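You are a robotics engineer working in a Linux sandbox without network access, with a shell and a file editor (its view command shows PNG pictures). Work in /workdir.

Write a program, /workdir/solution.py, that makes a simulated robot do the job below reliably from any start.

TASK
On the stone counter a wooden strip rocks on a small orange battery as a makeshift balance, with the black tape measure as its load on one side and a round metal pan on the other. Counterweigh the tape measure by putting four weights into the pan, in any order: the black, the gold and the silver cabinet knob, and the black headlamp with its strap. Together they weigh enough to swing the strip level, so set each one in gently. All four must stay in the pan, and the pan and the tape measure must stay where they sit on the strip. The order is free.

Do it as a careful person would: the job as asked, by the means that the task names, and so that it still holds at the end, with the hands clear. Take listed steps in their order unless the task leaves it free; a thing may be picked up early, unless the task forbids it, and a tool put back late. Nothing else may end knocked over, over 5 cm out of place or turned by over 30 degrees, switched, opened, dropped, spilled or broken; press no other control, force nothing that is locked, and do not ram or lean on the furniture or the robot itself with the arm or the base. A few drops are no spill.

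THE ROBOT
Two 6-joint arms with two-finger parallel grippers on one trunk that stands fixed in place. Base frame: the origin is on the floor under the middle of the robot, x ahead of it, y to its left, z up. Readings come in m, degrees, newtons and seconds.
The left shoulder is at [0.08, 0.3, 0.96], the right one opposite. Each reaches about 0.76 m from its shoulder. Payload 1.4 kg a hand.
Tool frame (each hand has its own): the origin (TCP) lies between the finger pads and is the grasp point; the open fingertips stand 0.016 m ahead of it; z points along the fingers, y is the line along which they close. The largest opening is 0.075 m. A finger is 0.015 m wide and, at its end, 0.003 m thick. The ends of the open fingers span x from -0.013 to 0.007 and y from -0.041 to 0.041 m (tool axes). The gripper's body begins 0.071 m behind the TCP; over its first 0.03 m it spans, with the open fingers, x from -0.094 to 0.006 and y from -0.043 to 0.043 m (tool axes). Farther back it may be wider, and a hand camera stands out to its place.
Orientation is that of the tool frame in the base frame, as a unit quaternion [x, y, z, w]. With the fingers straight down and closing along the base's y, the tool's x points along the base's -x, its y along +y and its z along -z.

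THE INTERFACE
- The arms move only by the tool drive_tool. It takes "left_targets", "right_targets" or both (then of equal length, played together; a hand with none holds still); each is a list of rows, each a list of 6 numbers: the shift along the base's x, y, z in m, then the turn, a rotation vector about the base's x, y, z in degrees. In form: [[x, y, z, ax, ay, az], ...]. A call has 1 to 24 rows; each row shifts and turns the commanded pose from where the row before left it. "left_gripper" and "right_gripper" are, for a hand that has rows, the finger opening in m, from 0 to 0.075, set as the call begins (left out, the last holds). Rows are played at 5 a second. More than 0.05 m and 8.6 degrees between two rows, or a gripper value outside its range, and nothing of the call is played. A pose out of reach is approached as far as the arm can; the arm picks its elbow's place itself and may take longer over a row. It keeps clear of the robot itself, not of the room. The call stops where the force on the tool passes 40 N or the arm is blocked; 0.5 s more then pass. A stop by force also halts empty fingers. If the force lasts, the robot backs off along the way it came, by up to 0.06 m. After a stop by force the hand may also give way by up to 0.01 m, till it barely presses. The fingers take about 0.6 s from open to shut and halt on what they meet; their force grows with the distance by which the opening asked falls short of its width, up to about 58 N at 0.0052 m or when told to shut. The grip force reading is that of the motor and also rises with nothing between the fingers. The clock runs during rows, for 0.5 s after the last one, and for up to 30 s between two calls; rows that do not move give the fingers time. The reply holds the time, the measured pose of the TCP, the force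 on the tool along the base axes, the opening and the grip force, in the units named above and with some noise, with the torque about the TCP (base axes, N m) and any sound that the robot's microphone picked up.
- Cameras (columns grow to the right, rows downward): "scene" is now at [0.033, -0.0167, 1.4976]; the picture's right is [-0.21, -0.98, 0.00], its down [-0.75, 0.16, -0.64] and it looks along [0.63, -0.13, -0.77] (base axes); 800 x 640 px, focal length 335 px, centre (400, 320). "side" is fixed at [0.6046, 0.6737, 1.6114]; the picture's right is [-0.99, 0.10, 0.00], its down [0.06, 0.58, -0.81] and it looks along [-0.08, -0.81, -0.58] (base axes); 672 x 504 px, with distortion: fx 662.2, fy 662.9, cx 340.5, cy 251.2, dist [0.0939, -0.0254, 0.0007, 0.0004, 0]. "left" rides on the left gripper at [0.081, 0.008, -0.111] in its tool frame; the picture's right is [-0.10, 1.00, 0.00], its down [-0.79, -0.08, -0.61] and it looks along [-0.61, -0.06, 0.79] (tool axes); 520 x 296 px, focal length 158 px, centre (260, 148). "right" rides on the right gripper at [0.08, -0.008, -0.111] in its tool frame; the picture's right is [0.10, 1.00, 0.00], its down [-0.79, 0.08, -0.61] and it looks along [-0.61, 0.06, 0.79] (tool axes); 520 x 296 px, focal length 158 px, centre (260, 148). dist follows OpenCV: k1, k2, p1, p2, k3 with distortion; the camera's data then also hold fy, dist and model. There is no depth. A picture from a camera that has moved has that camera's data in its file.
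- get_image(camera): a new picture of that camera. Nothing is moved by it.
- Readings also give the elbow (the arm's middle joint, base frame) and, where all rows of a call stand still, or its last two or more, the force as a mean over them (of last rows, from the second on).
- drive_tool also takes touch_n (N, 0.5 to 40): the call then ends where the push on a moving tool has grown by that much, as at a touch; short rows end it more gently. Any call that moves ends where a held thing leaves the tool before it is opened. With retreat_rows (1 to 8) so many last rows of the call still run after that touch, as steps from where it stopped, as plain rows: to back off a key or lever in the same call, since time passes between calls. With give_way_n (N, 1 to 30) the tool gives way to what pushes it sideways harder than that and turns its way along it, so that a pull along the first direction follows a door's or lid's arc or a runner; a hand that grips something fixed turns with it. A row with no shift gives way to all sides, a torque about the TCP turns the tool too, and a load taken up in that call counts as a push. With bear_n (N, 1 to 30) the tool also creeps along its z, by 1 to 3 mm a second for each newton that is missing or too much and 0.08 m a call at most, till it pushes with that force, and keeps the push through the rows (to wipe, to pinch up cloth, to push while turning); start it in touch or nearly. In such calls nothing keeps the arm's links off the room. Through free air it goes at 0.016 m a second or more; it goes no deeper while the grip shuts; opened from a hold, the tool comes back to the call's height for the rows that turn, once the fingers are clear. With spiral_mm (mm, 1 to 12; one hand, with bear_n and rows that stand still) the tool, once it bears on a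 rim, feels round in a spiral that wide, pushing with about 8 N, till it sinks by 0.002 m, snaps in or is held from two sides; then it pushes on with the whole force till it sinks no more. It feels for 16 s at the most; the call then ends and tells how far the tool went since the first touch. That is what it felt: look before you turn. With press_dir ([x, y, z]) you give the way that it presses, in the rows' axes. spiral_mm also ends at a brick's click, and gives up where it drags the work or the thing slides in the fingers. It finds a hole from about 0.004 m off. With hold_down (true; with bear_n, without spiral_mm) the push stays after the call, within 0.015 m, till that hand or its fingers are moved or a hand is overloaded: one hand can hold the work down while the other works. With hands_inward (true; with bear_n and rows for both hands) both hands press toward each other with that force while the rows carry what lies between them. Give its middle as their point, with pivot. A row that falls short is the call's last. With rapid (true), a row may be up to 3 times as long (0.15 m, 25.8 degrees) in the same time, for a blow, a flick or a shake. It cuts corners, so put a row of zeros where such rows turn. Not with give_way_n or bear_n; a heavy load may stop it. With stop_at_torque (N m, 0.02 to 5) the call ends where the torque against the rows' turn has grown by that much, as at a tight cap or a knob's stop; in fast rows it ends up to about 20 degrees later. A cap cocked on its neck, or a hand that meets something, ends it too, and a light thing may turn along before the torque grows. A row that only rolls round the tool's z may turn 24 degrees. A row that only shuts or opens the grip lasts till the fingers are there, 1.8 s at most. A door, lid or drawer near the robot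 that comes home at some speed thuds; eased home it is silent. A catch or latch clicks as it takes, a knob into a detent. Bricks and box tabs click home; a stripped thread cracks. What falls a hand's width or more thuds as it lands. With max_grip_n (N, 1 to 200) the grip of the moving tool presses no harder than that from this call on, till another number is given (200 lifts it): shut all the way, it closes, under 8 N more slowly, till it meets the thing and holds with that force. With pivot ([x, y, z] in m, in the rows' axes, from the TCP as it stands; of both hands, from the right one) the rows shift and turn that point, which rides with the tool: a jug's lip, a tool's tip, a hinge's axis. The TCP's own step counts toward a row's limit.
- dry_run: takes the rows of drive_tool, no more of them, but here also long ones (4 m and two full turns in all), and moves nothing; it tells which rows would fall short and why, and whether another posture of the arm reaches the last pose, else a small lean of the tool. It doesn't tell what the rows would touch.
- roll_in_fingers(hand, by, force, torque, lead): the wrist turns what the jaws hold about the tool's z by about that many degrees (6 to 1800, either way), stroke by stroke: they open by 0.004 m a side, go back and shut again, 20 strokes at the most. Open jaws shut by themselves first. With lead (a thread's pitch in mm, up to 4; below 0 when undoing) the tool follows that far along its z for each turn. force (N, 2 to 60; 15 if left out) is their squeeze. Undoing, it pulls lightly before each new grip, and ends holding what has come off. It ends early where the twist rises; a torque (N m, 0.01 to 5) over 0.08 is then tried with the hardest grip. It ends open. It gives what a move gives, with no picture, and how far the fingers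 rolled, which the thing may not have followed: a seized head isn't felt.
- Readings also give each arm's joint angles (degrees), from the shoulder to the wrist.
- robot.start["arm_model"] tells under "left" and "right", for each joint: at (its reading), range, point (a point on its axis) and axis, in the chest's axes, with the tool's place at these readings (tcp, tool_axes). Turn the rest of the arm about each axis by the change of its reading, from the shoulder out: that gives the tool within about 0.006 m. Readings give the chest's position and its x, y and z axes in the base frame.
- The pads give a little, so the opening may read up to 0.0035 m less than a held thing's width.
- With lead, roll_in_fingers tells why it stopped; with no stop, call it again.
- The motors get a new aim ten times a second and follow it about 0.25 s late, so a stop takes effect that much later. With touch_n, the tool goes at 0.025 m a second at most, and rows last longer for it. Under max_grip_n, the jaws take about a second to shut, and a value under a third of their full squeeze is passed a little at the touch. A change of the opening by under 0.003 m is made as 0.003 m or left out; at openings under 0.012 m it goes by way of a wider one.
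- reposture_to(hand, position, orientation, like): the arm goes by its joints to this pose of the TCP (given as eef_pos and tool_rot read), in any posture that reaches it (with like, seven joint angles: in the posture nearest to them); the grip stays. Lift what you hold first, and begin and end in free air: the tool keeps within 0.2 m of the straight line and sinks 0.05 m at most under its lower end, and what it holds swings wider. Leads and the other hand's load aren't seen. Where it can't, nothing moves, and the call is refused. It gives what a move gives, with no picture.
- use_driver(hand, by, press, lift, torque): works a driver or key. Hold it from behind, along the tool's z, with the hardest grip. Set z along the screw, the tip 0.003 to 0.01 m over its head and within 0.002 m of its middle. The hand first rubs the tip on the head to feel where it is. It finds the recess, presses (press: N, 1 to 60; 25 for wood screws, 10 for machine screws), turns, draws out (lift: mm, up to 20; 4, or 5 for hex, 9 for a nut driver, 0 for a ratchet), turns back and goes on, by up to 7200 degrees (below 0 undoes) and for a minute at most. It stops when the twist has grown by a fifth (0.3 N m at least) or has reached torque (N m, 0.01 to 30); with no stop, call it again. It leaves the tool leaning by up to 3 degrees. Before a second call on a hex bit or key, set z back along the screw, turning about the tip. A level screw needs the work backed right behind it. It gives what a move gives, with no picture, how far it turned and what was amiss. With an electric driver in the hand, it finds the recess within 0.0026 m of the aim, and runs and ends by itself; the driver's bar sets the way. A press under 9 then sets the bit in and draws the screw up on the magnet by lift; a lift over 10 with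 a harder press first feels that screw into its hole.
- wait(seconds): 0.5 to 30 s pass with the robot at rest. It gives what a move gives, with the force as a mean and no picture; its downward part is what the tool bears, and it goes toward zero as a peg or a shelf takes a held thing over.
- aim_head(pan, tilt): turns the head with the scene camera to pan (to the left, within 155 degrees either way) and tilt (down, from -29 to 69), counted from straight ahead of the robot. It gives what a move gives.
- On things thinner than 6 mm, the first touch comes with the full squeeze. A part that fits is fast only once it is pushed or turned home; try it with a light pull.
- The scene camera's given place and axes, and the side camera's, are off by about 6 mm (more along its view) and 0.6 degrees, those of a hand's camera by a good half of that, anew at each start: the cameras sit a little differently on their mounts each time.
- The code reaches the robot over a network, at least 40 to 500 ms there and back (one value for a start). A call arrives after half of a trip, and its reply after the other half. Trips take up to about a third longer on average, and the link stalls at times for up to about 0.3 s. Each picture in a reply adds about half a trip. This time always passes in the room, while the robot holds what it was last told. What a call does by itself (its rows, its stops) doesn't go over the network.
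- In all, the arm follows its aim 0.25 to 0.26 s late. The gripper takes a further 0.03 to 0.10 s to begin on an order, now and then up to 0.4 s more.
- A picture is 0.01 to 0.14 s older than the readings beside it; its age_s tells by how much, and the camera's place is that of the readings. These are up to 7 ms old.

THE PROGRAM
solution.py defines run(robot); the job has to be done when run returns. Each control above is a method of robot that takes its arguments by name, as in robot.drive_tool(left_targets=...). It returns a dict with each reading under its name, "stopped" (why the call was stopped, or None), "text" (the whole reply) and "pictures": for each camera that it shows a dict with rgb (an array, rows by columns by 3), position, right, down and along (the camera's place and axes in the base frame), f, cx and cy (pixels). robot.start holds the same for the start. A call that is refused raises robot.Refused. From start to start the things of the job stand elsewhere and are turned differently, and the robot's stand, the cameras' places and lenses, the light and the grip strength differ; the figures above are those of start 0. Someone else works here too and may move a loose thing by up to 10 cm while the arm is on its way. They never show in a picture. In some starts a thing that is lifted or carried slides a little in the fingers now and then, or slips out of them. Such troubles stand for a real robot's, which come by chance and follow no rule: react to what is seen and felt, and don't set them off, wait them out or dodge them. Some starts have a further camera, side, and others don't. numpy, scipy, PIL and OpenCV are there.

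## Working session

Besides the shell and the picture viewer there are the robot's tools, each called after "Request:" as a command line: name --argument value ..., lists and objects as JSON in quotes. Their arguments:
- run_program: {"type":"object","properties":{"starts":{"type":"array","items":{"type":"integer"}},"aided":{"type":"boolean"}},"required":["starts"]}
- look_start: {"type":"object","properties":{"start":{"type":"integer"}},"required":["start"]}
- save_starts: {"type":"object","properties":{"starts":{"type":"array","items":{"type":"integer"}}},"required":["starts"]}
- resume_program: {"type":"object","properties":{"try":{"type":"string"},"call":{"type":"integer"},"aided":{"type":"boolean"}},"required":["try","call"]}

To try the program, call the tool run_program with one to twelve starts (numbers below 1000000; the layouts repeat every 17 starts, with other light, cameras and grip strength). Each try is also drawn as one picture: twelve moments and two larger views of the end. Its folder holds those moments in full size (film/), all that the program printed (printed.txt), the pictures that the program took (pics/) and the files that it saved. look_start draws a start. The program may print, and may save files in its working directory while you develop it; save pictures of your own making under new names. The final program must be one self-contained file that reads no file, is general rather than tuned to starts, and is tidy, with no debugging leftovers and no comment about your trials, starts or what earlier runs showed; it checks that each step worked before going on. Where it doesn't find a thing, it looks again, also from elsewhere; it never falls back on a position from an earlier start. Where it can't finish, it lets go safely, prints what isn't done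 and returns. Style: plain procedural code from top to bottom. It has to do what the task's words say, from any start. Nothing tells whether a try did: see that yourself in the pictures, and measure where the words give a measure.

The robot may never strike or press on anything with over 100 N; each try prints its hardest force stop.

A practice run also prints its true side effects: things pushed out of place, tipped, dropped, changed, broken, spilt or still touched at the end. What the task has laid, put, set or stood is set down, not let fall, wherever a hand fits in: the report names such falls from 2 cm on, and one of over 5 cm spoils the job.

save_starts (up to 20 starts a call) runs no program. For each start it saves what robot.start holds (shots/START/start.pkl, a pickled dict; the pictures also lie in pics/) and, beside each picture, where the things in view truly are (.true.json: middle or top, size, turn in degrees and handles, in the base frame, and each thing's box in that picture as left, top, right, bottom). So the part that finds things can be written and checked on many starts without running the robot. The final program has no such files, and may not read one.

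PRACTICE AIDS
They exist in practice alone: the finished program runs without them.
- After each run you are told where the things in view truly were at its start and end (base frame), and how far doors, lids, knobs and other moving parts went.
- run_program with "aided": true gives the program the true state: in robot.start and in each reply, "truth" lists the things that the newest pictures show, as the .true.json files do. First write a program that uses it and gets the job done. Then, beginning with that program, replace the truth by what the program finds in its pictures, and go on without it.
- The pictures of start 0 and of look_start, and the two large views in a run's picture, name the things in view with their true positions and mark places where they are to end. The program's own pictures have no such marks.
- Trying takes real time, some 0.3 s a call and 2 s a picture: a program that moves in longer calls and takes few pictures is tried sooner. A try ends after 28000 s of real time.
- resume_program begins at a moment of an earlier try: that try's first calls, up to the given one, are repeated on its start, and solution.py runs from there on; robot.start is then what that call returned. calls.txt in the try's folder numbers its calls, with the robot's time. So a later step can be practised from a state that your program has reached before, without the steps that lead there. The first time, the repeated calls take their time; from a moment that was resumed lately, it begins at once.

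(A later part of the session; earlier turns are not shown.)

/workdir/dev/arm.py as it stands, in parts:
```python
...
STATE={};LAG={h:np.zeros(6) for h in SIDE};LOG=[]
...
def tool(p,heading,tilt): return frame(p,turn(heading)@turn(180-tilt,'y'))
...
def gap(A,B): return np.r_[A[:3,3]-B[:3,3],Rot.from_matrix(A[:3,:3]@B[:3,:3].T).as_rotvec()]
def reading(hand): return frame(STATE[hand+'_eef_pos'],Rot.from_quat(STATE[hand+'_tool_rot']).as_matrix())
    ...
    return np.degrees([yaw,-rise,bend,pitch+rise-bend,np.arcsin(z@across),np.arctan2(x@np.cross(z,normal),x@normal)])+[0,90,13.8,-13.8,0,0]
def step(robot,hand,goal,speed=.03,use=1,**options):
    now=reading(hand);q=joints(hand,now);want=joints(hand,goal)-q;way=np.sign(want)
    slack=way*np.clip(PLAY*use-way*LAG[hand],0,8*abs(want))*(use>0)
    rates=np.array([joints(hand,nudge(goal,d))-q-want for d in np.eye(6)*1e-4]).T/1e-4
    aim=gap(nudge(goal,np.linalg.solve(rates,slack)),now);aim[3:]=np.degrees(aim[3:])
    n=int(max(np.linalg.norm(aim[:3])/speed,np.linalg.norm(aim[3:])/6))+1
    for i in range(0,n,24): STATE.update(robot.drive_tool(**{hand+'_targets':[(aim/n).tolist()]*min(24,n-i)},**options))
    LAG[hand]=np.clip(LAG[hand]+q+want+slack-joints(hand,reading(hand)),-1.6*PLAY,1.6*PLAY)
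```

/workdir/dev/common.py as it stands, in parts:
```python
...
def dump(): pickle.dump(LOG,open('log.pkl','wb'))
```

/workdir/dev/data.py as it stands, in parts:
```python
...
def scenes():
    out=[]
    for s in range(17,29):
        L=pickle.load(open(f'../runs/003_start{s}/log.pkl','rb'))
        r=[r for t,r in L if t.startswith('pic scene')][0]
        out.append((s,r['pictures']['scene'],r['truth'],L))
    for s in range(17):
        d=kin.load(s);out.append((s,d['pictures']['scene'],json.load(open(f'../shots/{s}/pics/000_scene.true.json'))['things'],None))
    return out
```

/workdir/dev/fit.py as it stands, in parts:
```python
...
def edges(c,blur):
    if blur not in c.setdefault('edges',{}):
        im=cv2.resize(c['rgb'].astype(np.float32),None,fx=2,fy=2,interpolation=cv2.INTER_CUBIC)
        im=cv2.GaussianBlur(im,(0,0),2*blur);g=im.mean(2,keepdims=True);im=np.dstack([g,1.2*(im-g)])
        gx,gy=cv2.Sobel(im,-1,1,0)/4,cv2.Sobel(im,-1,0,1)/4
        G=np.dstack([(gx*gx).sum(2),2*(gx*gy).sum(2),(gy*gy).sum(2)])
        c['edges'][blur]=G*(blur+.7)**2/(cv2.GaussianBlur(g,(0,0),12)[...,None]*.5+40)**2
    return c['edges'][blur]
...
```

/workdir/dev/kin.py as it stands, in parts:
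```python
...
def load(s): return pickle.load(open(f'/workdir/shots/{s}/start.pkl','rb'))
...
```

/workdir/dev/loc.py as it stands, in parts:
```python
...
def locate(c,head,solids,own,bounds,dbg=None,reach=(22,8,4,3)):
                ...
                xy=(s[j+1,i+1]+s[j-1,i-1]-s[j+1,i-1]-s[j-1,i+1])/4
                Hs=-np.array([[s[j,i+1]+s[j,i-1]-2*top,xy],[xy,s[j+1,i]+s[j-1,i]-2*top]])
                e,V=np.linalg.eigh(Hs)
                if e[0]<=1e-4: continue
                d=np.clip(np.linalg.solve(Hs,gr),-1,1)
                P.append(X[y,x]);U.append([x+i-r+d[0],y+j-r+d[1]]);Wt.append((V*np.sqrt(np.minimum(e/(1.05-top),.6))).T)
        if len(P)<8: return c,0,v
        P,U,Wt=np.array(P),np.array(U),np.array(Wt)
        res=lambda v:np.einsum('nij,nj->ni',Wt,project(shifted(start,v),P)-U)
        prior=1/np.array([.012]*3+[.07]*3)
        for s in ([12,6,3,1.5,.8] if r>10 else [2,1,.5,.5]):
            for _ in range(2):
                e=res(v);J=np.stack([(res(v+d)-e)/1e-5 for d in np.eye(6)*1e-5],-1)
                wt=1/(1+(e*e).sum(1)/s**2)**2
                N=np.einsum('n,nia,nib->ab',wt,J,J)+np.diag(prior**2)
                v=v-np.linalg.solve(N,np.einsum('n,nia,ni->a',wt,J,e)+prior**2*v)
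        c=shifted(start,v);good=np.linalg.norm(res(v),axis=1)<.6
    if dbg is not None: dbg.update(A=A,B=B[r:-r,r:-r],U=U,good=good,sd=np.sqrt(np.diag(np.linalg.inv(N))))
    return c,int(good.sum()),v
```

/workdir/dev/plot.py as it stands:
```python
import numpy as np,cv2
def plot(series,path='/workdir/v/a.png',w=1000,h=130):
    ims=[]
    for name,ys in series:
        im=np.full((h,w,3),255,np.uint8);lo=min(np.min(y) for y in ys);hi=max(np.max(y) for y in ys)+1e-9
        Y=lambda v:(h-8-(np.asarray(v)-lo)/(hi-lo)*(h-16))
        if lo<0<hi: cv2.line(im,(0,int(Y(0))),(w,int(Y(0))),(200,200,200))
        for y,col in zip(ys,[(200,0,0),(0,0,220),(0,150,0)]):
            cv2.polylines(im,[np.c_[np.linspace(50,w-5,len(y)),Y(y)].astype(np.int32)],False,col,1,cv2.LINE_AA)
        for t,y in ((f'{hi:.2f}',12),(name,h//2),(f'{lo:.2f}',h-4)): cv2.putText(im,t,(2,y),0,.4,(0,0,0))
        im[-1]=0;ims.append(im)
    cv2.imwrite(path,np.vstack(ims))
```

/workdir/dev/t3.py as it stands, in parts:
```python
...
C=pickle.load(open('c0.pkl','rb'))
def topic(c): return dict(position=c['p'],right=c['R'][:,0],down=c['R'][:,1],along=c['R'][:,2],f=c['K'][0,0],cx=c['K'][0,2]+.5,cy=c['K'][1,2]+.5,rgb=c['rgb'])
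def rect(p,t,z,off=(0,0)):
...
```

```bash
cd /workdir; sed -i 's/^PLAY=.*/PLAY=np.array([.2,.85,.58,.55,.25,.2])/; s/def step(robot,hand,goal,speed=.03,use=1,/def step(robot,hand,goal,speed=.03,use=1,rows=1,/; s/np.linalg.norm(aim\[3:\])\/6))+1/np.linalg.norm(aim[3:])\/6))+rows/' dev/arm.py; cat dev/arm.py > solution.py; cat >> solution.py <<'E'
def run(robot):
    STATE.update(robot.start);h='left'
    try:
        step(robot,h,tool(reading(h)[:3,3]*[1,1,0]+[-.03,0,.97],0,0))
        for P,hd,t in (([0.56,0.3,1.0],0,35),([0.70,0.3,1.06],0,65)):
            step(robot,h,tool(np.add(P,[0,0,.03]),hd,t))
            for rows in (1,5):
                for k in range(3):
                    step(robot,h,tool(np.add(P,[0,0,.04]),hd,t))
                    for i in range(12):
                        G=tool(np.add(P,[0,0,0]),hd,t);G[2,3]=reading(h)[2,3]-.003
                        step(robot,h,G,rows=rows);LOG.append((t,rows,k,i,gap(reading(h),G),LAG[h].copy()))
    finally: pickle.dump(LOG,open('log.pkl','wb'))
E
```

```text
(no output)
```

Request:
run_program --starts '[34]' --aided true

```text
start 34: the program ran to its end; ended at 223 s after 159 calls; force stops 0; side effects: none; picture: runs/006_start34/film.png
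truly, at the start (base frame, m): cabinet knob middle [0.583, -0.084, 0.928], turned 121.0 degrees; drain pan middle [0.71, 0.1, 0.98], turned -90.0 degrees; cabinet knob middle [0.599, -0.151, 0.928], turned -164.0 degrees; cabinet knob middle [0.61, -0.317, 0.928], turned -93.0 degrees; headlamp middle [0.588, 0.037, 0.933], turned 112.0 degrees; tape measure middle [0.71, -0.24, 0.953], turned -90.0 degrees; cap nut middle [0.772, 0.337, 0.919], turned -90.0 degrees; nine volt battery middle [0.71, -0.08, 0.923], turned 0.0 degrees; marked trim strip middle [0.71, -0.081, 0.939], turned -90.0 degrees; cap nut middle [0.781, 0.314, 0.919], turned -90.0 degrees
truly, at the end (base frame, m): cabinet knob middle [0.583, -0.084, 0.928], turned 121.0 degrees; drain pan middle [0.71, 0.1, 0.98], turned -90.0 degrees; cabinet knob middle [0.599, -0.151, 0.928], turned -164.0 degrees; cabinet knob middle [0.61, -0.317, 0.928], turned -93.0 degrees; headlamp middle [0.588, 0.037, 0.933], turned 112.0 degrees; tape measure middle [0.71, -0.24, 0.953], turned -90.0 degrees; cap nut middle [0.772, 0.337, 0.919], turned -90.0 degrees; cap nut middle [0.781, 0.314, 0.919], turned -90.0 degrees; lamp bracket middle [0.851, 0.276, 0.935], turned -70.0 degrees; pendant lamp middle [0.85, 0.056, 1.662], turned -90.0 degrees; nine volt battery middle [0.71, -0.08, 0.923], turned 0.0 degrees; marked trim strip middle [0.71, -0.081, 0.939], turned -90.0 degrees
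```

```bash
cd /workdir; python3 - <<'E'
import pickle,numpy as np,glob
np.set_printoptions(linewidth=200,suppress=True)
for f in sorted(glob.glob('runs/006*/log.pkl')):
    L=pickle.load(open(f,'rb'));E=np.array([l[4] for l in L]).reshape(2,2,3,12,6);G=np.array([l[5] for l in L]).reshape(2,2,3,12,6)
    for a in range(2):
        for u in range(2):
            print(a,u,'xy rms',np.sqrt((E[a,u,...,:2]**2).mean((0,1))).round(4));print(np.round(E[a,u,:,:,2]*1e3,1))
    print(G[1,1,1].round(2))
E
```

```text
0 0 xy rms [0.001  0.0009]
[[-2.4 -2.6 -2.7 -3.9 -2.8 -1.7 -3.2 -3.6 -3.4 -3.7 -4.9 -1.8]
 [-0.6  2.7 -3.2  0.3  1.  -2.3 -2.5 -0.9 -1.5 -3.2 -1.3 -1.6]
 [-2.8  2.7  2.8 -1.9  1.4 -3.1 -1.2  3.3  3.1  0.6 -2.4 -1.3]]
0 1 xy rms [0.001 0.001]
[[-2.  -0.3  0.9  0.6  1.7 -1.5  1.1 -0.6 -5.6 -0.3 -1.7 -5.6]
 [-3.7 -0.8  1.7 -2.6  1.3  1.8  0.3  2.2 -1.8  1.2  2.5 -2.3]
 [ 1.4  2.7 -4.3 -0.7  0.3 -0.1  0.4 -4.4 -2.1 -0.1  0.6 -0.5]]
1 0 xy rms [0.0009 0.0011]
[[-3.4  0.4  0.9  2.6 -3.1 -4.  -1.1 -1.1  0.9 -4.8 -6.8 -0.3]
 [-6.1 -2.5 -2.8  0.1 -5.2 -2.1 -2.4 -0.2  1.5  5.  -2.  -7.2]
 [-2.  -1.5  1.3 -0.5 -1.  -1.6 -0.1  0.6  0.1  0.5 -0.8 -2.9]]
1 1 xy rms [0.0006 0.0014]
[[ -4.5  -8.8  -0.9  -2.6  -3.2  -4.2  -1.1  -3.1  -1.4   0.4  -2.8  -1. ]
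 [ -4.   -3.   -1.9   1.   -4.7  -6.4  -1.3  -3.1  -2.9  -1.   -3.6  -6. ]
 [-11.5  -4.6   0.3   0.7  -0.4  -0.1  -4.8  -4.5  -5.7  -4.2  -3.3  -1.2]]
[[-0.12 -1.36  0.93 -0.88  0.15 -0.27]
 [ 0.09 -1.31  0.39 -0.71  0.25 -0.32]
 [-0.05 -1.36  0.62 -0.88  0.18 -0.32]
 [ 0.1  -1.09  0.11 -0.29 -0.18 -0.11]
 [-0.08 -0.59 -0.02 -0.18  0.05  0.19]
 [ 0.14 -1.19  0.34 -0.8  -0.35  0.1 ]
 [-0.12 -1.12  0.18 -0.47 -0.11  0.14]
 [ 0.08 -0.77 -0.68  0.29  0.36 -0.2 ]
 [-0.08  0.21 -0.2   0.06  0.16 -0.21]
 [ 0.13 -0.52  0.71 -0.88 -0.37  0.05]
 [-0.1  -0.91  0.13 -0.39 -0.12  0.32]
 [ 0.07 -0.97 -0.37  0.03  0.11  0.24]]
```

```bash
cd /workdir; mkdir -p src; cat > src/a_head.py <<'E'
"""Counterweigh the tape measure: set the headlamp and three cabinet knobs into the pan.

The head camera's picture of the stone counter serves as a map.  A hand camera finds its own
place on that map by the stone's pattern, and things are measured by fitting their outlines to
the pictures.  Poses are 4 x 4 matrices in the map's frame, lengths are in m, angles in degrees.
"""
import cv2
import numpy as np
from numpy.linalg import inv, norm
from scipy.spatial import ConvexHull
from scipy.spatial.transform import Rotation

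TOP = 0.915                      # height of the counter
SIDE = {'left': 1, 'right': -1}

READINGS = {}                    # the robot's newest reply
HANDS = {}                       # per hand: camera mount, error of its readings, joint lag, load
SCENE = {}                       # map, counter's edge, balance, pan and weights


class Trouble(Exception):
    """A step did not work."""


# ---------------------------------------------------------------- geometry

def turn(degrees, axis='z'):
    return Rotation.from_euler(axis, degrees, degrees=True).as_matrix()


def frame(place=(0, 0, 0), axes=np.eye(3)):
    pose = np.eye(4)
    pose[:3, :3], pose[:3, 3] = axes, place
    return pose


def apply(pose, points):
    return np.asarray(points, float) @ pose[:3, :3].T + pose[:3, 3]


def nudge(pose, twist):
    return frame(pose[:3, 3] + twist[:3], Rotation.from_rotvec(twist[3:]).as_matrix() @ pose[:3, :3])


def gap(goal, pose):
    """The twist (shift, rotation vector in radians) that takes pose to goal."""
    return np.r_[goal[:3, 3] - pose[:3, 3], Rotation.from_matrix(goal[:3, :3] @ pose[:3, :3].T).as_rotvec()]


def raised(pose, height):
    return frame((0, 0, height)) @ pose


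def yaw_of(pose):
    return np.degrees(np.arctan2(-pose[0, 1], pose[1, 1]))


def wrap(degrees):
    return (degrees + 180) % 360 - 180


def grid(*axes):
    return np.stack(np.meshgrid(*axes, indexing='ij'), -1).reshape(-1, len(axes))


def lathe(*profile, at=(0, 0, 0), sides=24):
    a = np.arange(sides) * 2 * np.pi / sides
    return np.vstack([np.c_[r * np.cos(a), r * np.sin(a), 0 * a + z] for r, z in profile]) + at


def block(low, high, bevel=0.0):
    low, high, corners = np.array(low), np.array(high), grid(*[(-1, 1)] * 3)
    return np.vstack([(low + high) / 2 + corners * ((high - low) / 2 - bevel * (1 - e)) for e in np.eye(3)])


def shape(parts, rings=()):
    """A body made of convex parts; rings are further lines that show on it from above."""
    return dict(parts=parts, rings=list(rings), points=np.vstack(parts),
                planes=[np.unique(ConvexHull(p).equations.round(5), axis=0) for p in parts])


KNOB = shape([lathe((.0133, 0), (.0157, .003), (.0157, .007), (.006, .0127)),
              lathe((.006, .0117), (.006, .0214)), lathe((.006, .0214), (.0086, .026))])
COIL = np.array([-.013, .001, .0256])       # top of the headlamp's rolled strap; its lens faces +x
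HEADLAMP = shape([lathe((.030, -COIL[2]), (.030, 0), at=COIL),
                  block((.0173, -.021, 0), (.036, .021, .0347), .0028),
                  lathe((.011, .034), (.011, .041), sides=12)[:, ::-1] + (0, 0, .0173)],
                 [lathe((.0045, 0), at=(.027, .011, .036), sides=12)])
RIM = .0455
PAN = shape([lathe((.0505, 0), (.0575, RIM), sides=48)], [lathe((.0575, RIM), sides=48)])
ON_STRIP = frame((0, .181, .012))           # the pan's seat; the strip runs along its own y
STRIP = shape([block((-.025, -.25, 0), (.025, .25, .012)), block((-.04, -.197, .012), (.04, -.121, .052), .006)])
BALANCE = shape(STRIP['parts'] + [apply(ON_STRIP, PAN['points'])], [apply(ON_STRIP, PAN['rings'][0])])
TIPPED = 4.1                                # slope of the strip while the tape's end is down


def strip_pose(foot, slope):
    """The strip, rocked on the edge of the battery that stands at foot."""
    return foot @ frame((0, -.013, .017), turn(slope, 'x')) @ frame((0, .013, 0))


# One finger in the tool frame, with y counted outward from its pad, and the gripper's body.
FINGER_BACK = np.array([(5.5, 2.7, 12.6), (5.5, 7.2, -12.1), (5.8, 11.1, -22.3), (5.4, 22.4, -47.9)]) / 1e3
FINGER_FRONT = np.array([(-.6, 0, 14.5), (-5.5, 0, 14.8), (-18.7, 0, .4), (-27.5, .6, -10)]) / 1e3
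FINGER = np.vstack([FINGER_BACK, FINGER_FRONT, [(.0055, 0, .0126), (-.0055, .0027, .0148)],
                    grid((.006, -.07), (0, .024), (-.06, -.071))])
PALM = block((-.094, -.045, -.17), (.008, .045, -.071))


def fingers(width, points=FINGER):
    return [(points + (0, width / 2, 0)) * (1, side, 1) for side in (1, -1)]


E
cat > src/b_vision.py <<'E'
# ---------------------------------------------------------------- pictures

def camera(picture):
    axes = Rotation.from_matrix(np.array([picture[k] for k in ('right', 'down', 'along')]).T).as_matrix()
    lens = np.array([[picture['f'], 0, picture['cx'] - .5], [0, picture['f'], picture['cy'] - .5], [0, 0, 1]])
    return dict(pose=frame(picture['position'], axes), lens=lens, rgb=picture['rgb'], edges={},
                hidden=np.zeros(picture['rgb'].shape[:2], bool))


def project(cam, points):
    q = (points - cam['pose'][:3, 3]) @ (cam['pose'][:3, :3] @ cam['lens'].T)
    return q[..., :2] / np.maximum(q[..., 2:], 1e-3)


def homography(cam):
    """From (x, y) on the counter to pixels."""
    return cam['lens'] @ inv(cam['pose'])[:3] @ np.array([[1, 0, 0], [0, 1, 0], [0, 0, TOP], [0, 0, 1]])


def cover(cam, solids, grow=2):
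    """The pixels that convex solids take up."""
    mask = np.zeros(cam['rgb'].shape[:2], np.uint8)
    for points in solids:
        points = points[apply(inv(cam['pose']), points)[:, 2] > .005]
        if len(points) > 2:
            cv2.fillConvexPoly(mask, cv2.convexHull(project(cam, points).clip(-3e3, 3e3).round().astype(np.int32)), 1)
    return cv2.dilate(mask, np.ones((2 * grow + 1,) * 2, np.uint8)) > 0


def sample(image, pixels, outside=0):
    return cv2.remap(image, pixels.astype(np.float32), None, cv2.INTER_LINEAR, borderValue=outside)


def warp(image, to_image, size, fine=3):
    scale = np.array([[1, 0, (1 - fine) / 2], [0, 1, (1 - fine) / 2], [0, 0, fine]]) / fine
    big = cv2.warpPerspective(image, to_image @ scale, (size[1] * fine, size[0] * fine),
                              flags=cv2.INTER_LINEAR | cv2.WARP_INVERSE_MAP, borderMode=cv2.BORDER_REPLICATE)
    return cv2.resize(big, size[::-1], interpolation=cv2.INTER_AREA)


def pattern(image, mask):
    """The stone's pattern within the mask, freed of light and shade."""
    mask = mask.astype(np.float32)

    def blur(values, sigma):
        return cv2.GaussianBlur(values * mask, (0, 0), sigma) / (cv2.GaussianBlur(mask, (0, 0), sigma) + 1e-4)
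    detail = blur(image, .7) - blur(image, 6)
    return detail / np.sqrt(blur(detail ** 2, 12) + 2e-4) * mask


def match_stone(cam, solids, reach):
    """Patches of the map found again in a hand picture: counter points, pixels, weight matrices."""
    head, size = SCENE['map'], cam['rgb'].shape[:2]
    grey, head_grey = (np.log(c['rgb'].mean(2, dtype=np.float32) + 12) for c in (cam, head))
    rays = grid(np.arange(size[0]), np.arange(size[1]), [1])[:, [1, 0, 2]] @ inv(homography(cam)).T
    spots = np.c_[rays[:, :2] / np.maximum(rays[:, 2:], 1e-6), np.full(len(rays), TOP)].reshape(*size, 3)
    x, y, _ = np.moveaxis(apply(inv(SCENE['foot']), spots), -1, 0)
    to_map = homography(head) @ inv(homography(cam))
    bare = (x > SCENE['edge'] + .008) & (x < .4) & (y > -.33) & (y < .7) & ~cam['hidden'] & ~cover(cam, solids)
    both = bare & (warp(SCENE['covered'], to_map, size, 1) < .1)
    expected = pattern(warp(head_grey, to_map, size), both)
    if reach > 10:
        seen, (w, h) = pattern(grey, ~cam['hidden']), (24, 12)
    else:
        seen, (w, h) = pattern(warp(warp(grey, inv(to_map), head_grey.shape, 2), to_map, size, 1), bare), (14, 8)
    seen = np.pad(seen, reach)
    found = []
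    for v, u in grid(np.arange(h, size[0] - h, 6), np.arange(w, size[1] - w, 12)):
        patch = np.s_[v - h:v + h + 1, u - w:u + w + 1]
        if not both[v, u] or both[patch].mean() < .6:
            continue
        s = cv2.matchTemplate(seen[v - h:v + h + 2 * reach + 1, u - w:u + w + 2 * reach + 1],
                              expected[patch], cv2.TM_CCOEFF_NORMED)
        _, peak, _, (i, j) = cv2.minMaxLoc(s)
        if peak < .45 or not (0 < i < 2 * reach and 0 < j < 2 * reach):
            continue
        s = s[j - 1:j + 2, i - 1:i + 2]
        skew = (s[0, 2] + s[2, 0] - s[0, 0] - s[2, 2]) / 4
        bend = np.array([[3 * peak - s[1].sum(), skew], [skew, 3 * peak - s[:, 1].sum()]])
        sharpness, axes = np.linalg.eigh(bend)
        if sharpness[0] > 1e-4:
            fine = np.linalg.solve(bend, [s[1, 2] - s[1, 0], s[2, 1] - s[0, 1]]).clip(-2, 2) / 2
            found.append((spots[v, u], fine + (u + i - reach, v + j - reach),
                          (axes * np.sqrt(np.minimum(sharpness / (1.05 - peak), .6))).T))
    return [np.array(column) for column in zip(*found)]


def locate(cam, solids, doubt):
    """A hand camera's pose on the map, and the number of patches that agree with it."""
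    guess, twist, prior = cam['pose'], np.zeros(6), 1 / (doubt * np.repeat([1, 5], 3)) ** 2

    def misfit(twist):
        return np.einsum('nij,nj->ni', weights, project(dict(cam, pose=nudge(guess, twist)), spots) - pixels)
    for reach in (22, 8, 4, 3):
        matches = match_stone(dict(cam, pose=nudge(guess, twist)), solids, reach)
        if not matches:
            return guess, 0
        spots, pixels, weights = matches
        for scale in np.repeat((12, 6, 3, 1.5, .8) if reach > 10 else (2, 1, .5, .5), 2):
            error = misfit(twist)
            rates = np.stack([misfit(twist + d) - error for d in np.eye(6) * 1e-5], -1) / 1e-5
            trust = 1 / (1 + (error ** 2).sum(1) / scale ** 2) ** 2
            twist = twist - np.linalg.solve(np.einsum('n,nia,nib->ab', trust, rates, rates) + np.diag(prior),
                                            np.einsum('n,nia,ni->a', trust, rates, error) + prior * twist)
    return nudge(guess, twist), (norm(misfit(twist), axis=1) < .6).sum()


def trace(cam, line, most=150):
    """Evenly spaced points along a polyline, and its normals in the picture."""
    steps = np.diff(project(cam, line), axis=0)
    lengths = norm(steps, axis=1) + 1e-9
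    ends = np.r_[0, np.cumsum(lengths)]
    at = np.linspace(0, ends[-1], int(np.clip(ends[-1] / 2, 4, most)) + 2)[1:-1]
    i = np.searchsorted(ends, at) - 1
    return (line[i] + (line[i + 1] - line[i]) * ((at - ends[i]) / lengths[i])[:, None],
            steps[i, ::-1] * (1, -1) / lengths[i, None])


def outline(cam, body, pose):
    """Points on the body's silhouette and rings, and their normals in the picture."""
    loops = []
    for part in body['parts']:
        part = apply(pose, part)
        loops.append(part[cv2.convexHull(project(cam, part).astype(np.float32), returnPoints=False).ravel()])
    hulls = [project(cam, loop).astype(np.float32) for loop in loops]
    traces = []
    for k, loop in enumerate(loops + [apply(pose, ring) for ring in body['rings']]):
        points, normals = trace(cam, np.vstack([loop, loop[:1]]))
        depth = np.array([[cv2.pointPolygonTest(hull, pixel, True) for hull in hulls]
                          for pixel in project(cam, points).tolist()])
        keep = (np.delete(depth, k, 1) < -.1).all(1) if k < len(loops) else depth.max(1) > 1
        traces.append((points[keep], normals[keep]))
    return [np.vstack(column) for column in zip(*traces)]


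def edge_strength(cam, pixels, normals, blur):
    """Per pixel, from -1 to 1, how clearly the picture has an edge across the normal."""
    if blur not in cam['edges']:
        image = cv2.resize(cam['rgb'].astype(np.float32), None, fx=2, fy=2, interpolation=cv2.INTER_CUBIC)
        image = cv2.GaussianBlur(image, (0, 0), 2 * blur)
        grey = image.mean(2, keepdims=True)
        image = np.dstack([grey, 1.2 * (image - grey)])
        du, dv = cv2.Sobel(image, -1, 1, 0) / 4, cv2.Sobel(image, -1, 0, 1) / 4
        gain = (blur + .7) / (cv2.GaussianBlur(grey, (0, 0), 12) / 2 + 40)
        cam['edges'][blur] = np.dstack([(a * b).sum(2) * gain ** 2 for a, b in ((du, du), (du, dv), (dv, dv))])
    uu, uv, vv = np.moveaxis(sample(cam['edges'][blur], pixels * 2 + .5), -1, 0)
    a, b = normals.T.astype(np.float32)
    across = (uu * a * a + 2 * uv * a * b + vv * b * b).clip(0)
    across, along = np.sqrt(across), np.sqrt((uu + vv - across).clip(0))
    return (across - along) / (across + along + .15)


def in_sight(cam, pixels):
    return sample(cam['hidden'].view(np.uint8), pixels, 1) == 0


def settle(views, pose, spread, blurs, pull):
    """Move a pose, within the spread of each twist component, till the views' lines lie on edges."""
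    axes = np.diag(spread)[np.array(spread) > 0]
    lines = []
    for cam, points, normals in views:
        pixels = project(cam, points)
        keep = in_sight(cam, pixels[None])[0]
        if keep.any():
            rates = [project(cam, points + .1 * (a[:3] + np.cross(a[3:], points - pose[:3, 3]))) - pixels for a in axes]
            lines.append((cam, pixels[keep], 10 * np.array(rates)[:, keep].reshape(len(axes), -1), normals[keep]))
    if not lines:
        return pose, 0.0
    random, mean, cov = np.random.default_rng(0), np.zeros(len(axes)), np.eye(len(axes))
    for blur in blurs:
        tries = np.vstack([mean, random.multivariate_normal(mean, cov, 600)])
        strength = np.hstack([edge_strength(cam, pixels + (tries @ rates).reshape(len(tries), -1, 2), normals, blur)
                              for cam, pixels, rates, normals in lines])
        score = strength.sum(1) / (strength.shape[1] + 8)
        order = np.argsort(pull * (tries ** 2).sum(1) - score)
        mean, best = tries[order[:10]].mean(0), tries[order[:24]]
        cov = 1.6 * (best - mean).T @ (best - mean) / len(best) + 1e-5 * np.eye(len(axes))
    return nudge(pose, mean @ axes), score[order[0]]


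def fit(cams, body, pose, spread):
    """The pose nearby at which the body's outline suits the pictures best, and its score."""
    spread = np.array(spread, float)
    pose, _ = settle([(c, *outline(c, body, pose)) for c in cams], pose, spread, (2, 2, 1, 1, .5, .5, .5), .004)
    return settle([(c, *outline(c, body, pose)) for c in cams], pose, .3 * spread, (1, .5, .5, .5, .5), .001)


def scan(cams, body, poses, cell, pitch, blur):
    """Slide the body over a square round each pose; the best (score, pose) of each, best first."""
    steps = np.arange(pitch - cell, cell, 2 * pitch) / 2
    shifts, found = grid(steps, steps, [0]), []
    for pose in poses:
        total, count = np.zeros(len(shifts)), 20
        for cam in cams:
            points, normals = outline(cam, body, pose)
            if len(points):
                pixels = project(cam, points + shifts[:, None])
                keep = in_sight(cam, pixels)
                total, count = total + (edge_strength(cam, pixels, normals, blur) * keep).sum(1), count + keep.sum(1)
        score = total / count
        found.append((score.max(), frame(shifts[score.argmax()]) @ pose))
    return sorted(found, key=lambda f: -f[0])


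E
cat > dev/lib.py <<'E'
import glob,json,pickle,sys,time
for f in sorted(glob.glob('/workdir/src/[a-y]_*.py')): exec(compile(open(f).read(),f,'exec'))
np.set_printoptions(linewidth=200,suppress=True,precision=4)
def truth(s): return json.load(open(f'/workdir/shots/{s%17}/pics/000_scene.true.json'))['things']
def true_of(s,name): return [t for t in truth(s) if name in t['name']]
def show(c,X,size=300,pad=12,col=(0,255,0),gam=.6,flip=None,r=14):
    uv=project(c,X);lo=uv.min(0)-pad;hi=uv.max(0)+pad;m=(hi-lo).max();lo=(lo+hi)/2-m/2;k=size/m
    im=cv2.warpAffine(np.ascontiguousarray(c['rgb'][:,:,::-1]),np.array([[k,0,-lo[0]*k],[0,k,-lo[1]*k]],float),(size,size),flags=cv2.INTER_CUBIC)
    im=(255*(im/255.)**gam).astype(np.uint8)
    for u,ok in zip((uv-lo)*k,in_sight(c,uv[None])[0]): cv2.circle(im,tuple((u*16).astype(int)),r,col if ok else (0,0,255),-1,cv2.LINE_AA,4)
    return np.ascontiguousarray(im[::-1,::-1]) if (c['rgb'].shape[0]<400 if flip is None else flip) else im
def sheet(ims,cols,path='/workdir/v/a.png'):
    ims=list(ims)
    while len(ims)%cols: ims.append(0*ims[0])
    cv2.imwrite(path,np.vstack([np.hstack(ims[i:i+cols]) for i in range(0,len(ims),cols)]))
def label(im,t): cv2.putText(im,str(t),(3,14),0,.45,(0,255,255),1,cv2.LINE_AA);return im
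E
cd dev; cat > t13.py <<'E'
exec(open('lib.py').read())
ims=[];out={}
for s in range(17,29):
    L=pickle.load(open(f'../runs/003_start{s}/log.pkl','rb'))
    head=camera([r for t,r in L if t.startswith('pic scene')][0]['pictures']['scene'])
    t0=time.time()
    poses=[strip_pose(frame((x,y,TOP),turn(a)),TIPPED) for x,y,a in grid(np.arange(.5,.9,.12),np.arange(-.3,.31,.12),np.arange(-15,16,5))]
    F=scan([head],BALANCE,poses,.12,.005,1.5)
    T,sc=fit([head],BALANCE,F[0][1],[.004,.004,0,0,0,.03])
    foot=T@inv(strip_pose(np.eye(4),TIPPED))
    far=[f[0] for f in F if norm(f[1][:2,3]-T[:2,3])>.03]
    xs=np.arange(-.35,-.07,.002);E=[]
    pts,nm=trace(head,apply(foot,[(-.15,-.3,-.03),(-.15,.5,-.03)]))
    e=edge_strength(head,project(head,pts+(xs[:,None,None]+.15)*foot[:3,0]),nm,1).mean(1)
    pk=[(round(xs[i],3),round(e[i],2)) for i in range(1,len(xs)-1) if e[i]>max(e[i-1],e[i+1],.2)]
    print(s,round(F[0][0],2),round(far[0],2),round(sc,2),np.round((foot[:2,3]-true_of(s,'strip')[0]['centre'][:2])*1e3),round(yaw_of(foot),1),round(time.time()-t0,1),[(float(a),round(float(b),2)) for a,b in pk])
    if s in(17,20,23): ims.append(show(head,outline(head,BALANCE,T)[0],600)[200:400])
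    out[s]=foot
pickle.dump(out,open('feet.pkl','wb'));sheet(ims,1)
E
python3 t13.py
```

```text
17 0.35 0.22 0.44 [ 7. -0.] -0.9 4.3 [(-0.162, 0.47)]
18 0.33 0.18 0.36 [-25.   6.] -0.6 3.4 [(-0.312, 0.25), (-0.156, 0.32), (-0.138, 0.22)]
19 0.33 0.19 0.41 [3. 1.] 0.7 2.9 [(-0.328, 0.31), (-0.16, 0.54), (-0.142, 0.25)]
20 0.31 0.18 0.37 [-2. -2.] 0.3 3.4 [(-0.296, 0.31), (-0.158, 0.44)]
21 0.38 0.2 0.44 [ 6. -1.] -0.0 4.1 [(-0.298, 0.32), (-0.16, 0.5), (-0.144, 0.22)]
22 0.34 0.17 0.43 [ 7. 16.] -0.8 4.4 [(-0.326, 0.29), (-0.16, 0.4)]
23 0.35 0.21 0.44 [5. 2.] -0.5 3.1 [(-0.324, 0.31), (-0.16, 0.47), (-0.142, 0.25)]
24 0.34 0.19 0.43 [-18.   4.] -1.1 3.2 [(-0.316, 0.32), (-0.156, 0.53)]
25 0.36 0.19 0.44 [ 7. -3.] 0.1 3.7 [(-0.328, 0.33), (-0.16, 0.55), (-0.142, 0.27)]
26 0.35 0.17 0.43 [-9. -5.] -0.0 3.8 [(-0.318, 0.33), (-0.156, 0.51), (-0.14, 0.23)]
27 0.35 0.18 0.43 [-14.   8.] -0.5 4.6 [(-0.318, 0.34), (-0.156, 0.57), (-0.14, 0.24)]
28 0.35 0.18 0.42 [ 0. -3.] 0.2 4.5 [(-0.324, 0.34), (-0.156, 0.58), (-0.14, 0.24)]
```

View /workdir/v/a.png

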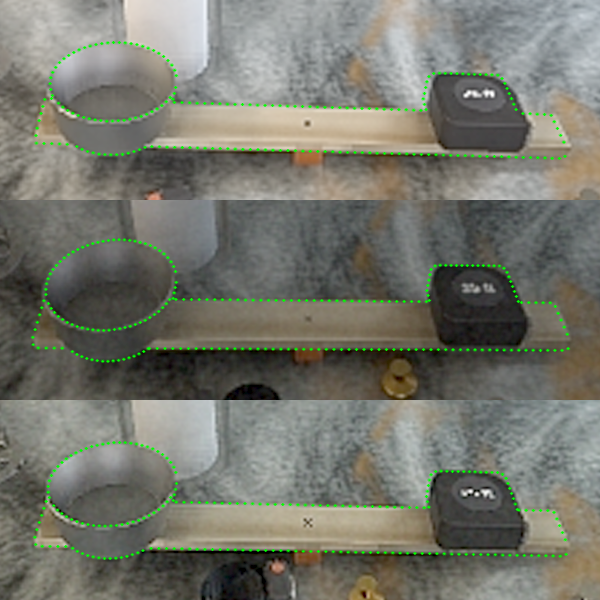

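```bash
cd /workdir/dev; cat > t14.py <<'E'
exec(open('lib.py').read())
V=pickle.load(open('mounts.pkl','rb'))
NOM={'left':frame([.0805,.008,-.1115],Rotation.from_rotvec([-28.45,-31.4,91.73],degrees=True).as_matrix()),'right':frame([.0803,-.008,-.1102],Rotation.from_rotvec([-30.55,-27.72,81.07],degrees=True).as_matrix())}
def rd(r,h): return frame(r[h+'_eef_pos'],Rotation.from_quat(r[h+'_tool_rot']).as_matrix())
def calib(cams,mount):
    """pose of fingers as seen with nominal mount"""
    views=[]
    for c in cams:
        c=dict(c,pose=mount)
        for l in fingers(.075,FINGER_BACK)+fingers(.075,FINGER_FRONT):
            views.append((c,*trace(c,l)))
    T,s=settle(views,mount,[.003,.002,.004,.005,.005,.005],(2,2,1,1,.5,.5,.5,.5,.5,.5),.002)
    return mount@inv(T)@mount,s
D=[]
for s in range(17):
    d=pickle.load(open(f'../shots/{s}/start.pkl','rb'))
    for k,h in enumerate(SIDE):
        c=camera(d['pictures'][h]);told=inv(rd(d,h))@c['pose']
        M,sc=calib([c],told);old=nudge(NOM[h],V[2*s+k])
        e=apply(old@inv(M),(0,0,.005))-(0,0,.005);D.append(e)
        if s<6: print(s,h,np.round(gap(told,NOM[h])*1e3,1),round(sc,2),np.round(e*1e3,1))
print(np.mean(D,0)*1e3,np.std(D,0)*1e3,np.abs(D).max(0)*1e3)
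D=[]
for s in range(17,29):
    L=pickle.load(open(f'../runs/003_start{s}/log.pkl','rb'));d=L[0][1]
    for h in SIDE:
        c=camera(d['pictures'][h]);told=inv(rd(d,h))@c['pose'];c2=camera([r for t,r in L if t.startswith('pic '+h)][0]['pictures'][h])
        (A,a),(B,b)=calib([c],told),calib([c2],told);D.append(np.r_[apply(A@inv(B),(0,0,.005))-(0,0,.005),a/1e3,b/1e3])
print(np.mean(D,0)*1e3,np.std(D,0)*1e3,np.abs(D).max(0)*1e3)
E
python3 t14.py
```

```text
0 left [ 0.6  0.5 -0.5  1.7 -1.  -0.8] 0.69 [ 0.5 -0.1  0.2]
0 right [-0.5 -0.6 -0.2  2.   0.6  1.5] 0.68 [-0.1 -0.2 -1.1]
1 left [ 0.2  1.3  0.1  1.5 -0.   1.5] 0.66 [ 0.  -0.   0.3]
1 right [ 0.3 -1.1  0.   0.4 -0.8 -0.3] 0.67 [ 0.3 -0.2 -1.4]
2 left [-0.2  0.8  0.2 -0.5  0.6  2. ] 0.72 [ 0.3 -0.  -1.8]
2 right [-0.4 -1.1  1.3 -0.2  1.8  1.4] 0.68 [ 0.4 -0.2 -2. ]
3 left [ 0.4  0.3 -0.2 -2.1  1.5  1.8] 0.71 [ 0.1  0.2 -0.3]
3 right [-0.1 -0.7  0.1  1.1  1.8  0.5] 0.68 [-0.   0.  -0.6]
4 left [-0.5  0.2 -0.2 -1.9  0.9  0.2] 0.71 [ 0.4  0.2 -1. ]
4 right [ 0.9  0.1 -0.2 -1.3  0.5  0.5] 0.68 [ 0.2 -0.3 -1.8]
5 left [-0.1 -1.1 -0.  -0.1  0.3 -0.3] 0.7 [-0.  -0.  -0.5]
5 right [-0.7  1.2  0.   1.2  0.9 -0.4] 0.64 [-0.2  0.1 -1.1]
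[ 0.1631 -0.0164 -0.8199] [0.219  0.1938 0.6957] [0.6366 0.5706 2.5466]
[ 0.0549 -0.0379 -0.5405  0.6773  0.5601] [0.2723 0.1637 0.9346 0.029  0.0294] [0.5684 0.3595 2.4763 0.7341 0.6141]
```

```bash
cd /workdir/dev; cat > t15.py <<'E'
exec(open('lib.py').read())
feet=pickle.load(open('feet.pkl','rb'))
def rd(r,h): return frame(r[h+'_eef_pos'],Rotation.from_quat(r[h+'_tool_rot']).as_matrix())
def calib(cams,mount):
    views=[(dict(c,pose=mount),*trace(dict(c,pose=mount),l)) for c in cams for l in fingers(.075,FINGER_BACK)+fingers(.075,FINGER_FRONT)]
    T,s=settle(views,mount,[.003,.002,.004,.005,.005,.005],(2,2,1,1,.5,.5,.5,.5,.5,.5),.002)
    return mount@inv(T)@mount
out={};ims=[]
for s in range(17,29):
    L=pickle.load(open(f'../runs/003_start{s}/log.pkl','rb'));d=L[0][1]
    head=camera([r for t,r in L if t.startswith('pic scene')][0]['pictures']['scene'])
    foot=feet[s];T=strip_pose(foot,TIPPED)
    T2,sc=fit([head],BALANCE,T,[.004,.004,.01,0,0,.01])
    solids=[apply(T,p) for p in BALANCE['parts']]+[apply(foot,lathe((.062,0),(.062,.4),at=(.14,.137,0)))]
    SCENE.update(map=head,foot=foot,edge=-.16,covered=cover(head,solids,1).astype(np.float32))
    cams=[head];msg=''
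    for h in SIDE:
        c=camera(d['pictures'][h]);told=inv(rd(d,h))@c['pose'];c2=camera([r for t,r in L if t.startswith('pic '+h)][0]['pictures'][h])
        M=calib([c,c2],told);c2['hidden']=cover(dict(c2,pose=M),fingers(.075)+[PALM],3)
        g=c2['pose']=c2['pose']@inv(told)@M;t0=time.time()
        c2['pose'],n=locate(c2,solids,.012);msg+=f' {h} {n} {np.round(gap(c2["pose"],g)*[1e3,1e3,1e3,57,57,57],1)} {time.time()-t0:.1f}s'
        cams.append(c2)
        if s in(17,20):
            im=show(c2,outline(c2,BALANCE,T)[0],450);ims.append(im)
    print(s,'dz',round((T2[2,3]-T[2,3])*1e3,1),msg)
    for c in cams: c['edges']={}
    out[s]=(foot,cams)
pickle.dump(out,open('views.pkl','wb'));sheet(ims,2)
E
python3 t15.py
```

```text
17 dz 3.9  left 256 [-4.3 -3.1  2.8 -2.3  0.1  1.9] 1.0s right 144 [-0.6 -7.4  1.9  3.   3.1 -2. ] 0.8s
18 dz -10.7  left 333 [-27.9  -0.3  -1.2  -2.9  -2.1   0.9] 1.0s right 205 [-21.8   5.3  -2.    0.7   0.    0.9] 0.8s
19 dz 2.5  left 316 [1.8 4.8 0.3 2.6 4.  0.8] 1.0s right 188 [ 2.4 -9.3  2.6 -1.7  2.9  0.8] 0.7s
20 dz 1.7  left 382 [-6.2 -1.3  0.5  2.3 -0.3 -0.5] 1.0s right 307 [-12.    4.3   4.6   3.3  -3.   -4.2] 0.9s
21 dz 1.5  left 371 [-1.8 -6.3 -0.2 -0.9 -3.2  0.9] 0.9s right 280 [ 4.2 -9.8  0.7 -0.1  0.3  2. ] 0.8s
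22 dz 4.5  left 314 [-2.1 11.8  3.3  0.5 -1.   0.8] 0.8s right 181 [ 3.8  2.  -1.4 -0.1  2.8  2. ] 0.6s
23 dz 1.0  left 349 [ 0.3  0.5 -0.8 -0.  -1.6 -0.3] 0.8s right 225 [-2.9  2.9  0.3  1.1 -2.7 -1.3] 0.8s
24 dz -2.8  left 341 [-15.6   0.5   0.8   0.6   0.5   2.1] 0.7s right 211 [-16.9   8.   -3.2  -0.6   1.6  -1.3] 0.5s
25 dz 4.9  left 342 [-0.4 -3.6 -1.  -2.1 -0.4  0.4] 0.7s right 192 [  1.5 -11.7   4.5  -1.6  -0.2   1.2] 0.5s
26 dz -2.2  left 349 [-8.3 -2.8 -0.8  0.7  0.3 -1.7] 0.7s right 276 [-12.1  -2.3   0.2  -2.1  -2.5  -0.4] 0.6s
27 dz -2.4  left 316 [-9.2  9.4  1.7  1.1  3.6  0.4] 0.7s right 174 [-13.7   6.1  -3.6   1.6   0.5  -0.5] 0.5s
28 dz -5.5  left 374 [-3.2 -8.6 -2.1 -2.7  1.3  3.4] 0.9s right 257 [-2.3  1.3  1.4  0.7 -2.2 -1.3] 0.6s
```

View /workdir/v/a.png

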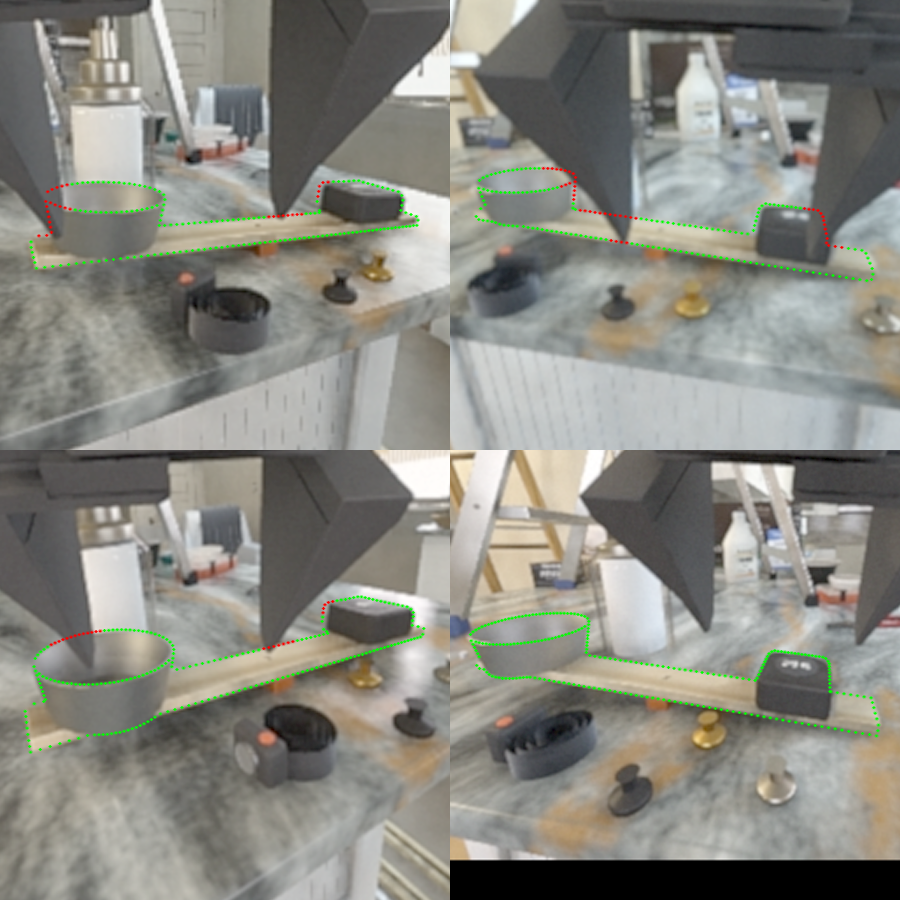

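```bash
cd /workdir/dev; cat > t16.py <<'E'
exec(open('lib.py').read())
D=pickle.load(open('views.pkl','rb'))
def distance(points,body,pose):
    q=apply(inv(pose),points);return min((q@p[:,:3].T+p[:,3]).max(1).min() for p in body['planes'])
for s,(foot,cams) in D.items():
    off=foot[:2,3]-true_of(s,'strip')[0]['centre'][:2];T=strip_pose(foot,TIPPED)
    for use in (cams[:1],cams):
        t0=time.time();msg=''
        poses=[foot@frame((x,y,0),turn(a)) for x,y,a in grid(np.arange(-.11,.1,.07),np.arange(-.3,.4,.07),np.arange(0,360,20))]
        F=scan(use,HEADLAMP,poses,.07,.005,1.5)
        F=sorted([fit(use,HEADLAMP,f[1],[.003,.003,0,0,0,.15])[::-1] for f in F[:6]],key=lambda f:-f[0])
        tl=true_of(s,'headlamp')[0];Lp=F[0][1]
        msg+=f"lamp {F[0][0]:.2f} {np.round((Lp[:2,3]-off-tl['centre'][:2])*1e3)} {wrap(yaw_of(Lp)+90-tl['yaw']):.0f} next {max([f[0] for f in F if abs(wrap(yaw_of(f[1])-yaw_of(Lp)))>25]+[0]):.2f}"
        t1=time.time()
        poses=[foot@frame((x,y,0)) for x,y in grid(np.arange(-.135,.12,.03),np.arange(-.32,.4,.03))]
        F=scan(use,KNOB,poses,.03,.0025,1)
        K=[]
        for sc,P in F:
            ax=apply(P,[(0,0,.004),(0,0,.02)])
            if min(distance(ax,BALANCE,T),distance(ax,HEADLAMP,Lp))>.012 and all(norm(P[:2,3]-k[1][:2,3])>.028 for k in K): K.append((sc,P))
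            if len(K)==7: break
        K=sorted([fit(use,KNOB,k[1],[.002,.002,0,0,0,0])[::-1] for k in K],key=lambda f:-f[0])
        tk=np.array([t['centre'][:2] for t in true_of(s,'knob')])
        msg+=' knobs '+' '.join(f"{k[0]:.2f}{'*' if norm(tk-k[1][:2,3]+off,axis=1).min()<.012 else ' '}" for k in K[:5])
        print(s,len(use),msg,f'{t1-t0:.1f} {time.time()-t1:.1f}')
E
python3 t16.py
```

```text
17 1 lamp 0.34 [3. 0.] -3 next 0.27 knobs 0.42* 0.31* 0.26* 0.20  0.16  2.9 0.3
17 3 lamp 0.33 [3. 0.] -2 next 0.25 knobs 0.47* 0.30* 0.27* 0.18  0.17  4.0 0.6
18 1 lamp 0.33 [-2. -1.] 1 next 0.21 knobs 0.48* 0.41* 0.31* 0.17  0.15  3.0 0.3
18 3 lamp 0.36 [-3. -1.] 1 next 0.22 knobs 0.51* 0.46* 0.42* 0.17  0.16  4.3 1.0
19 1 lamp 0.37 [-1. -8.] 1 next 0.25 knobs 0.44* 0.29* 0.22* 0.17  0.16  2.4 0.3
19 3 lamp 0.40 [-1. -8.] 1 next 0.29 knobs 0.52* 0.35* 0.29* 0.15  0.15  4.5 1.0
20 1 lamp 0.28 [-1.  3.] -3 next 0.25 knobs 0.40* 0.32* 0.24* 0.14  0.13  2.7 0.2
20 3 lamp 0.34 [-1.  4.] 0 next 0.27 knobs 0.47* 0.37* 0.29* 0.16  0.15  4.2 1.1
21 1 lamp 0.41 [-6. -2.] -0 next 0.27 knobs 0.45* 0.38* 0.25* 0.18  0.16  3.0 0.3
21 3 lamp 0.43 [-6. -2.] -0 next 0.27 knobs 0.54* 0.44* 0.31* 0.14  0.13  3.8 0.7
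22 1 lamp 0.39 [-7. -3.] 1 next 0.23 knobs 0.44* 0.36* 0.25* 0.17  0.14  2.8 0.4
22 3 lamp 0.39 [-6. -3.] -0 next 0.25 knobs 0.42* 0.38* 0.24* 0.14  0.13  4.2 0.9
23 1 lamp 0.23 [  94. -246.] -90 next 0.22 knobs 0.44* 0.31* 0.20* 0.17  0.13  2.8 0.3
23 3 lamp 0.35 [-0. -7.] 0 next 0.26 knobs 0.54* 0.39* 0.26* 0.17  0.16  5.0 1.1
24 1 lamp 0.32 [-0.  1.] 0 next 0.22 knobs 0.43* 0.36* 0.29* 0.19  0.17  3.5 0.4
24 3 lamp 0.36 [-0. -0.] -0 next 0.20 knobs 0.49* 0.43* 0.30* 0.15  0.15  4.9 1.0
25 1 lamp 0.26 [25. -2.] -3 next 0.22 knobs 0.47* 0.39* 0.28* 0.14  0.14  3.1 0.3
25 3 lamp 0.34 [ 4. -4.] -1 next 0.24 knobs 0.47* 0.46* 0.28* 0.16  0.14  4.2 0.9
26 1 lamp 0.32 [-0. -5.] 1 next 0.25 knobs 0.48* 0.39* 0.25* 0.15  0.14  2.7 0.4
26 3 lamp 0.35 [-0. -6.] -1 next 0.21 knobs 0.51* 0.40* 0.24* 0.15  0.15  4.8 1.0
27 1 lamp 0.37 [ 4. -6.] 1 next 0.26 knobs 0.49* 0.42* 0.27* 0.15  0.14  3.8 0.4
27 3 lamp 0.41 [ 4. -6.] 1 next 0.29 knobs 0.52* 0.42* 0.29* 0.17  0.15  5.8 1.1
28 1 lamp 0.40 [-1. -4.] 1 next 0.26 knobs 0.42* 0.34* 0.25* 0.20  0.17  3.7 0.5
28 3 lamp 0.39 [-2. -4.] 0 next 0.29 knobs 0.47* 0.36* 0.27* 0.17  0.16  5.3 1.0
```

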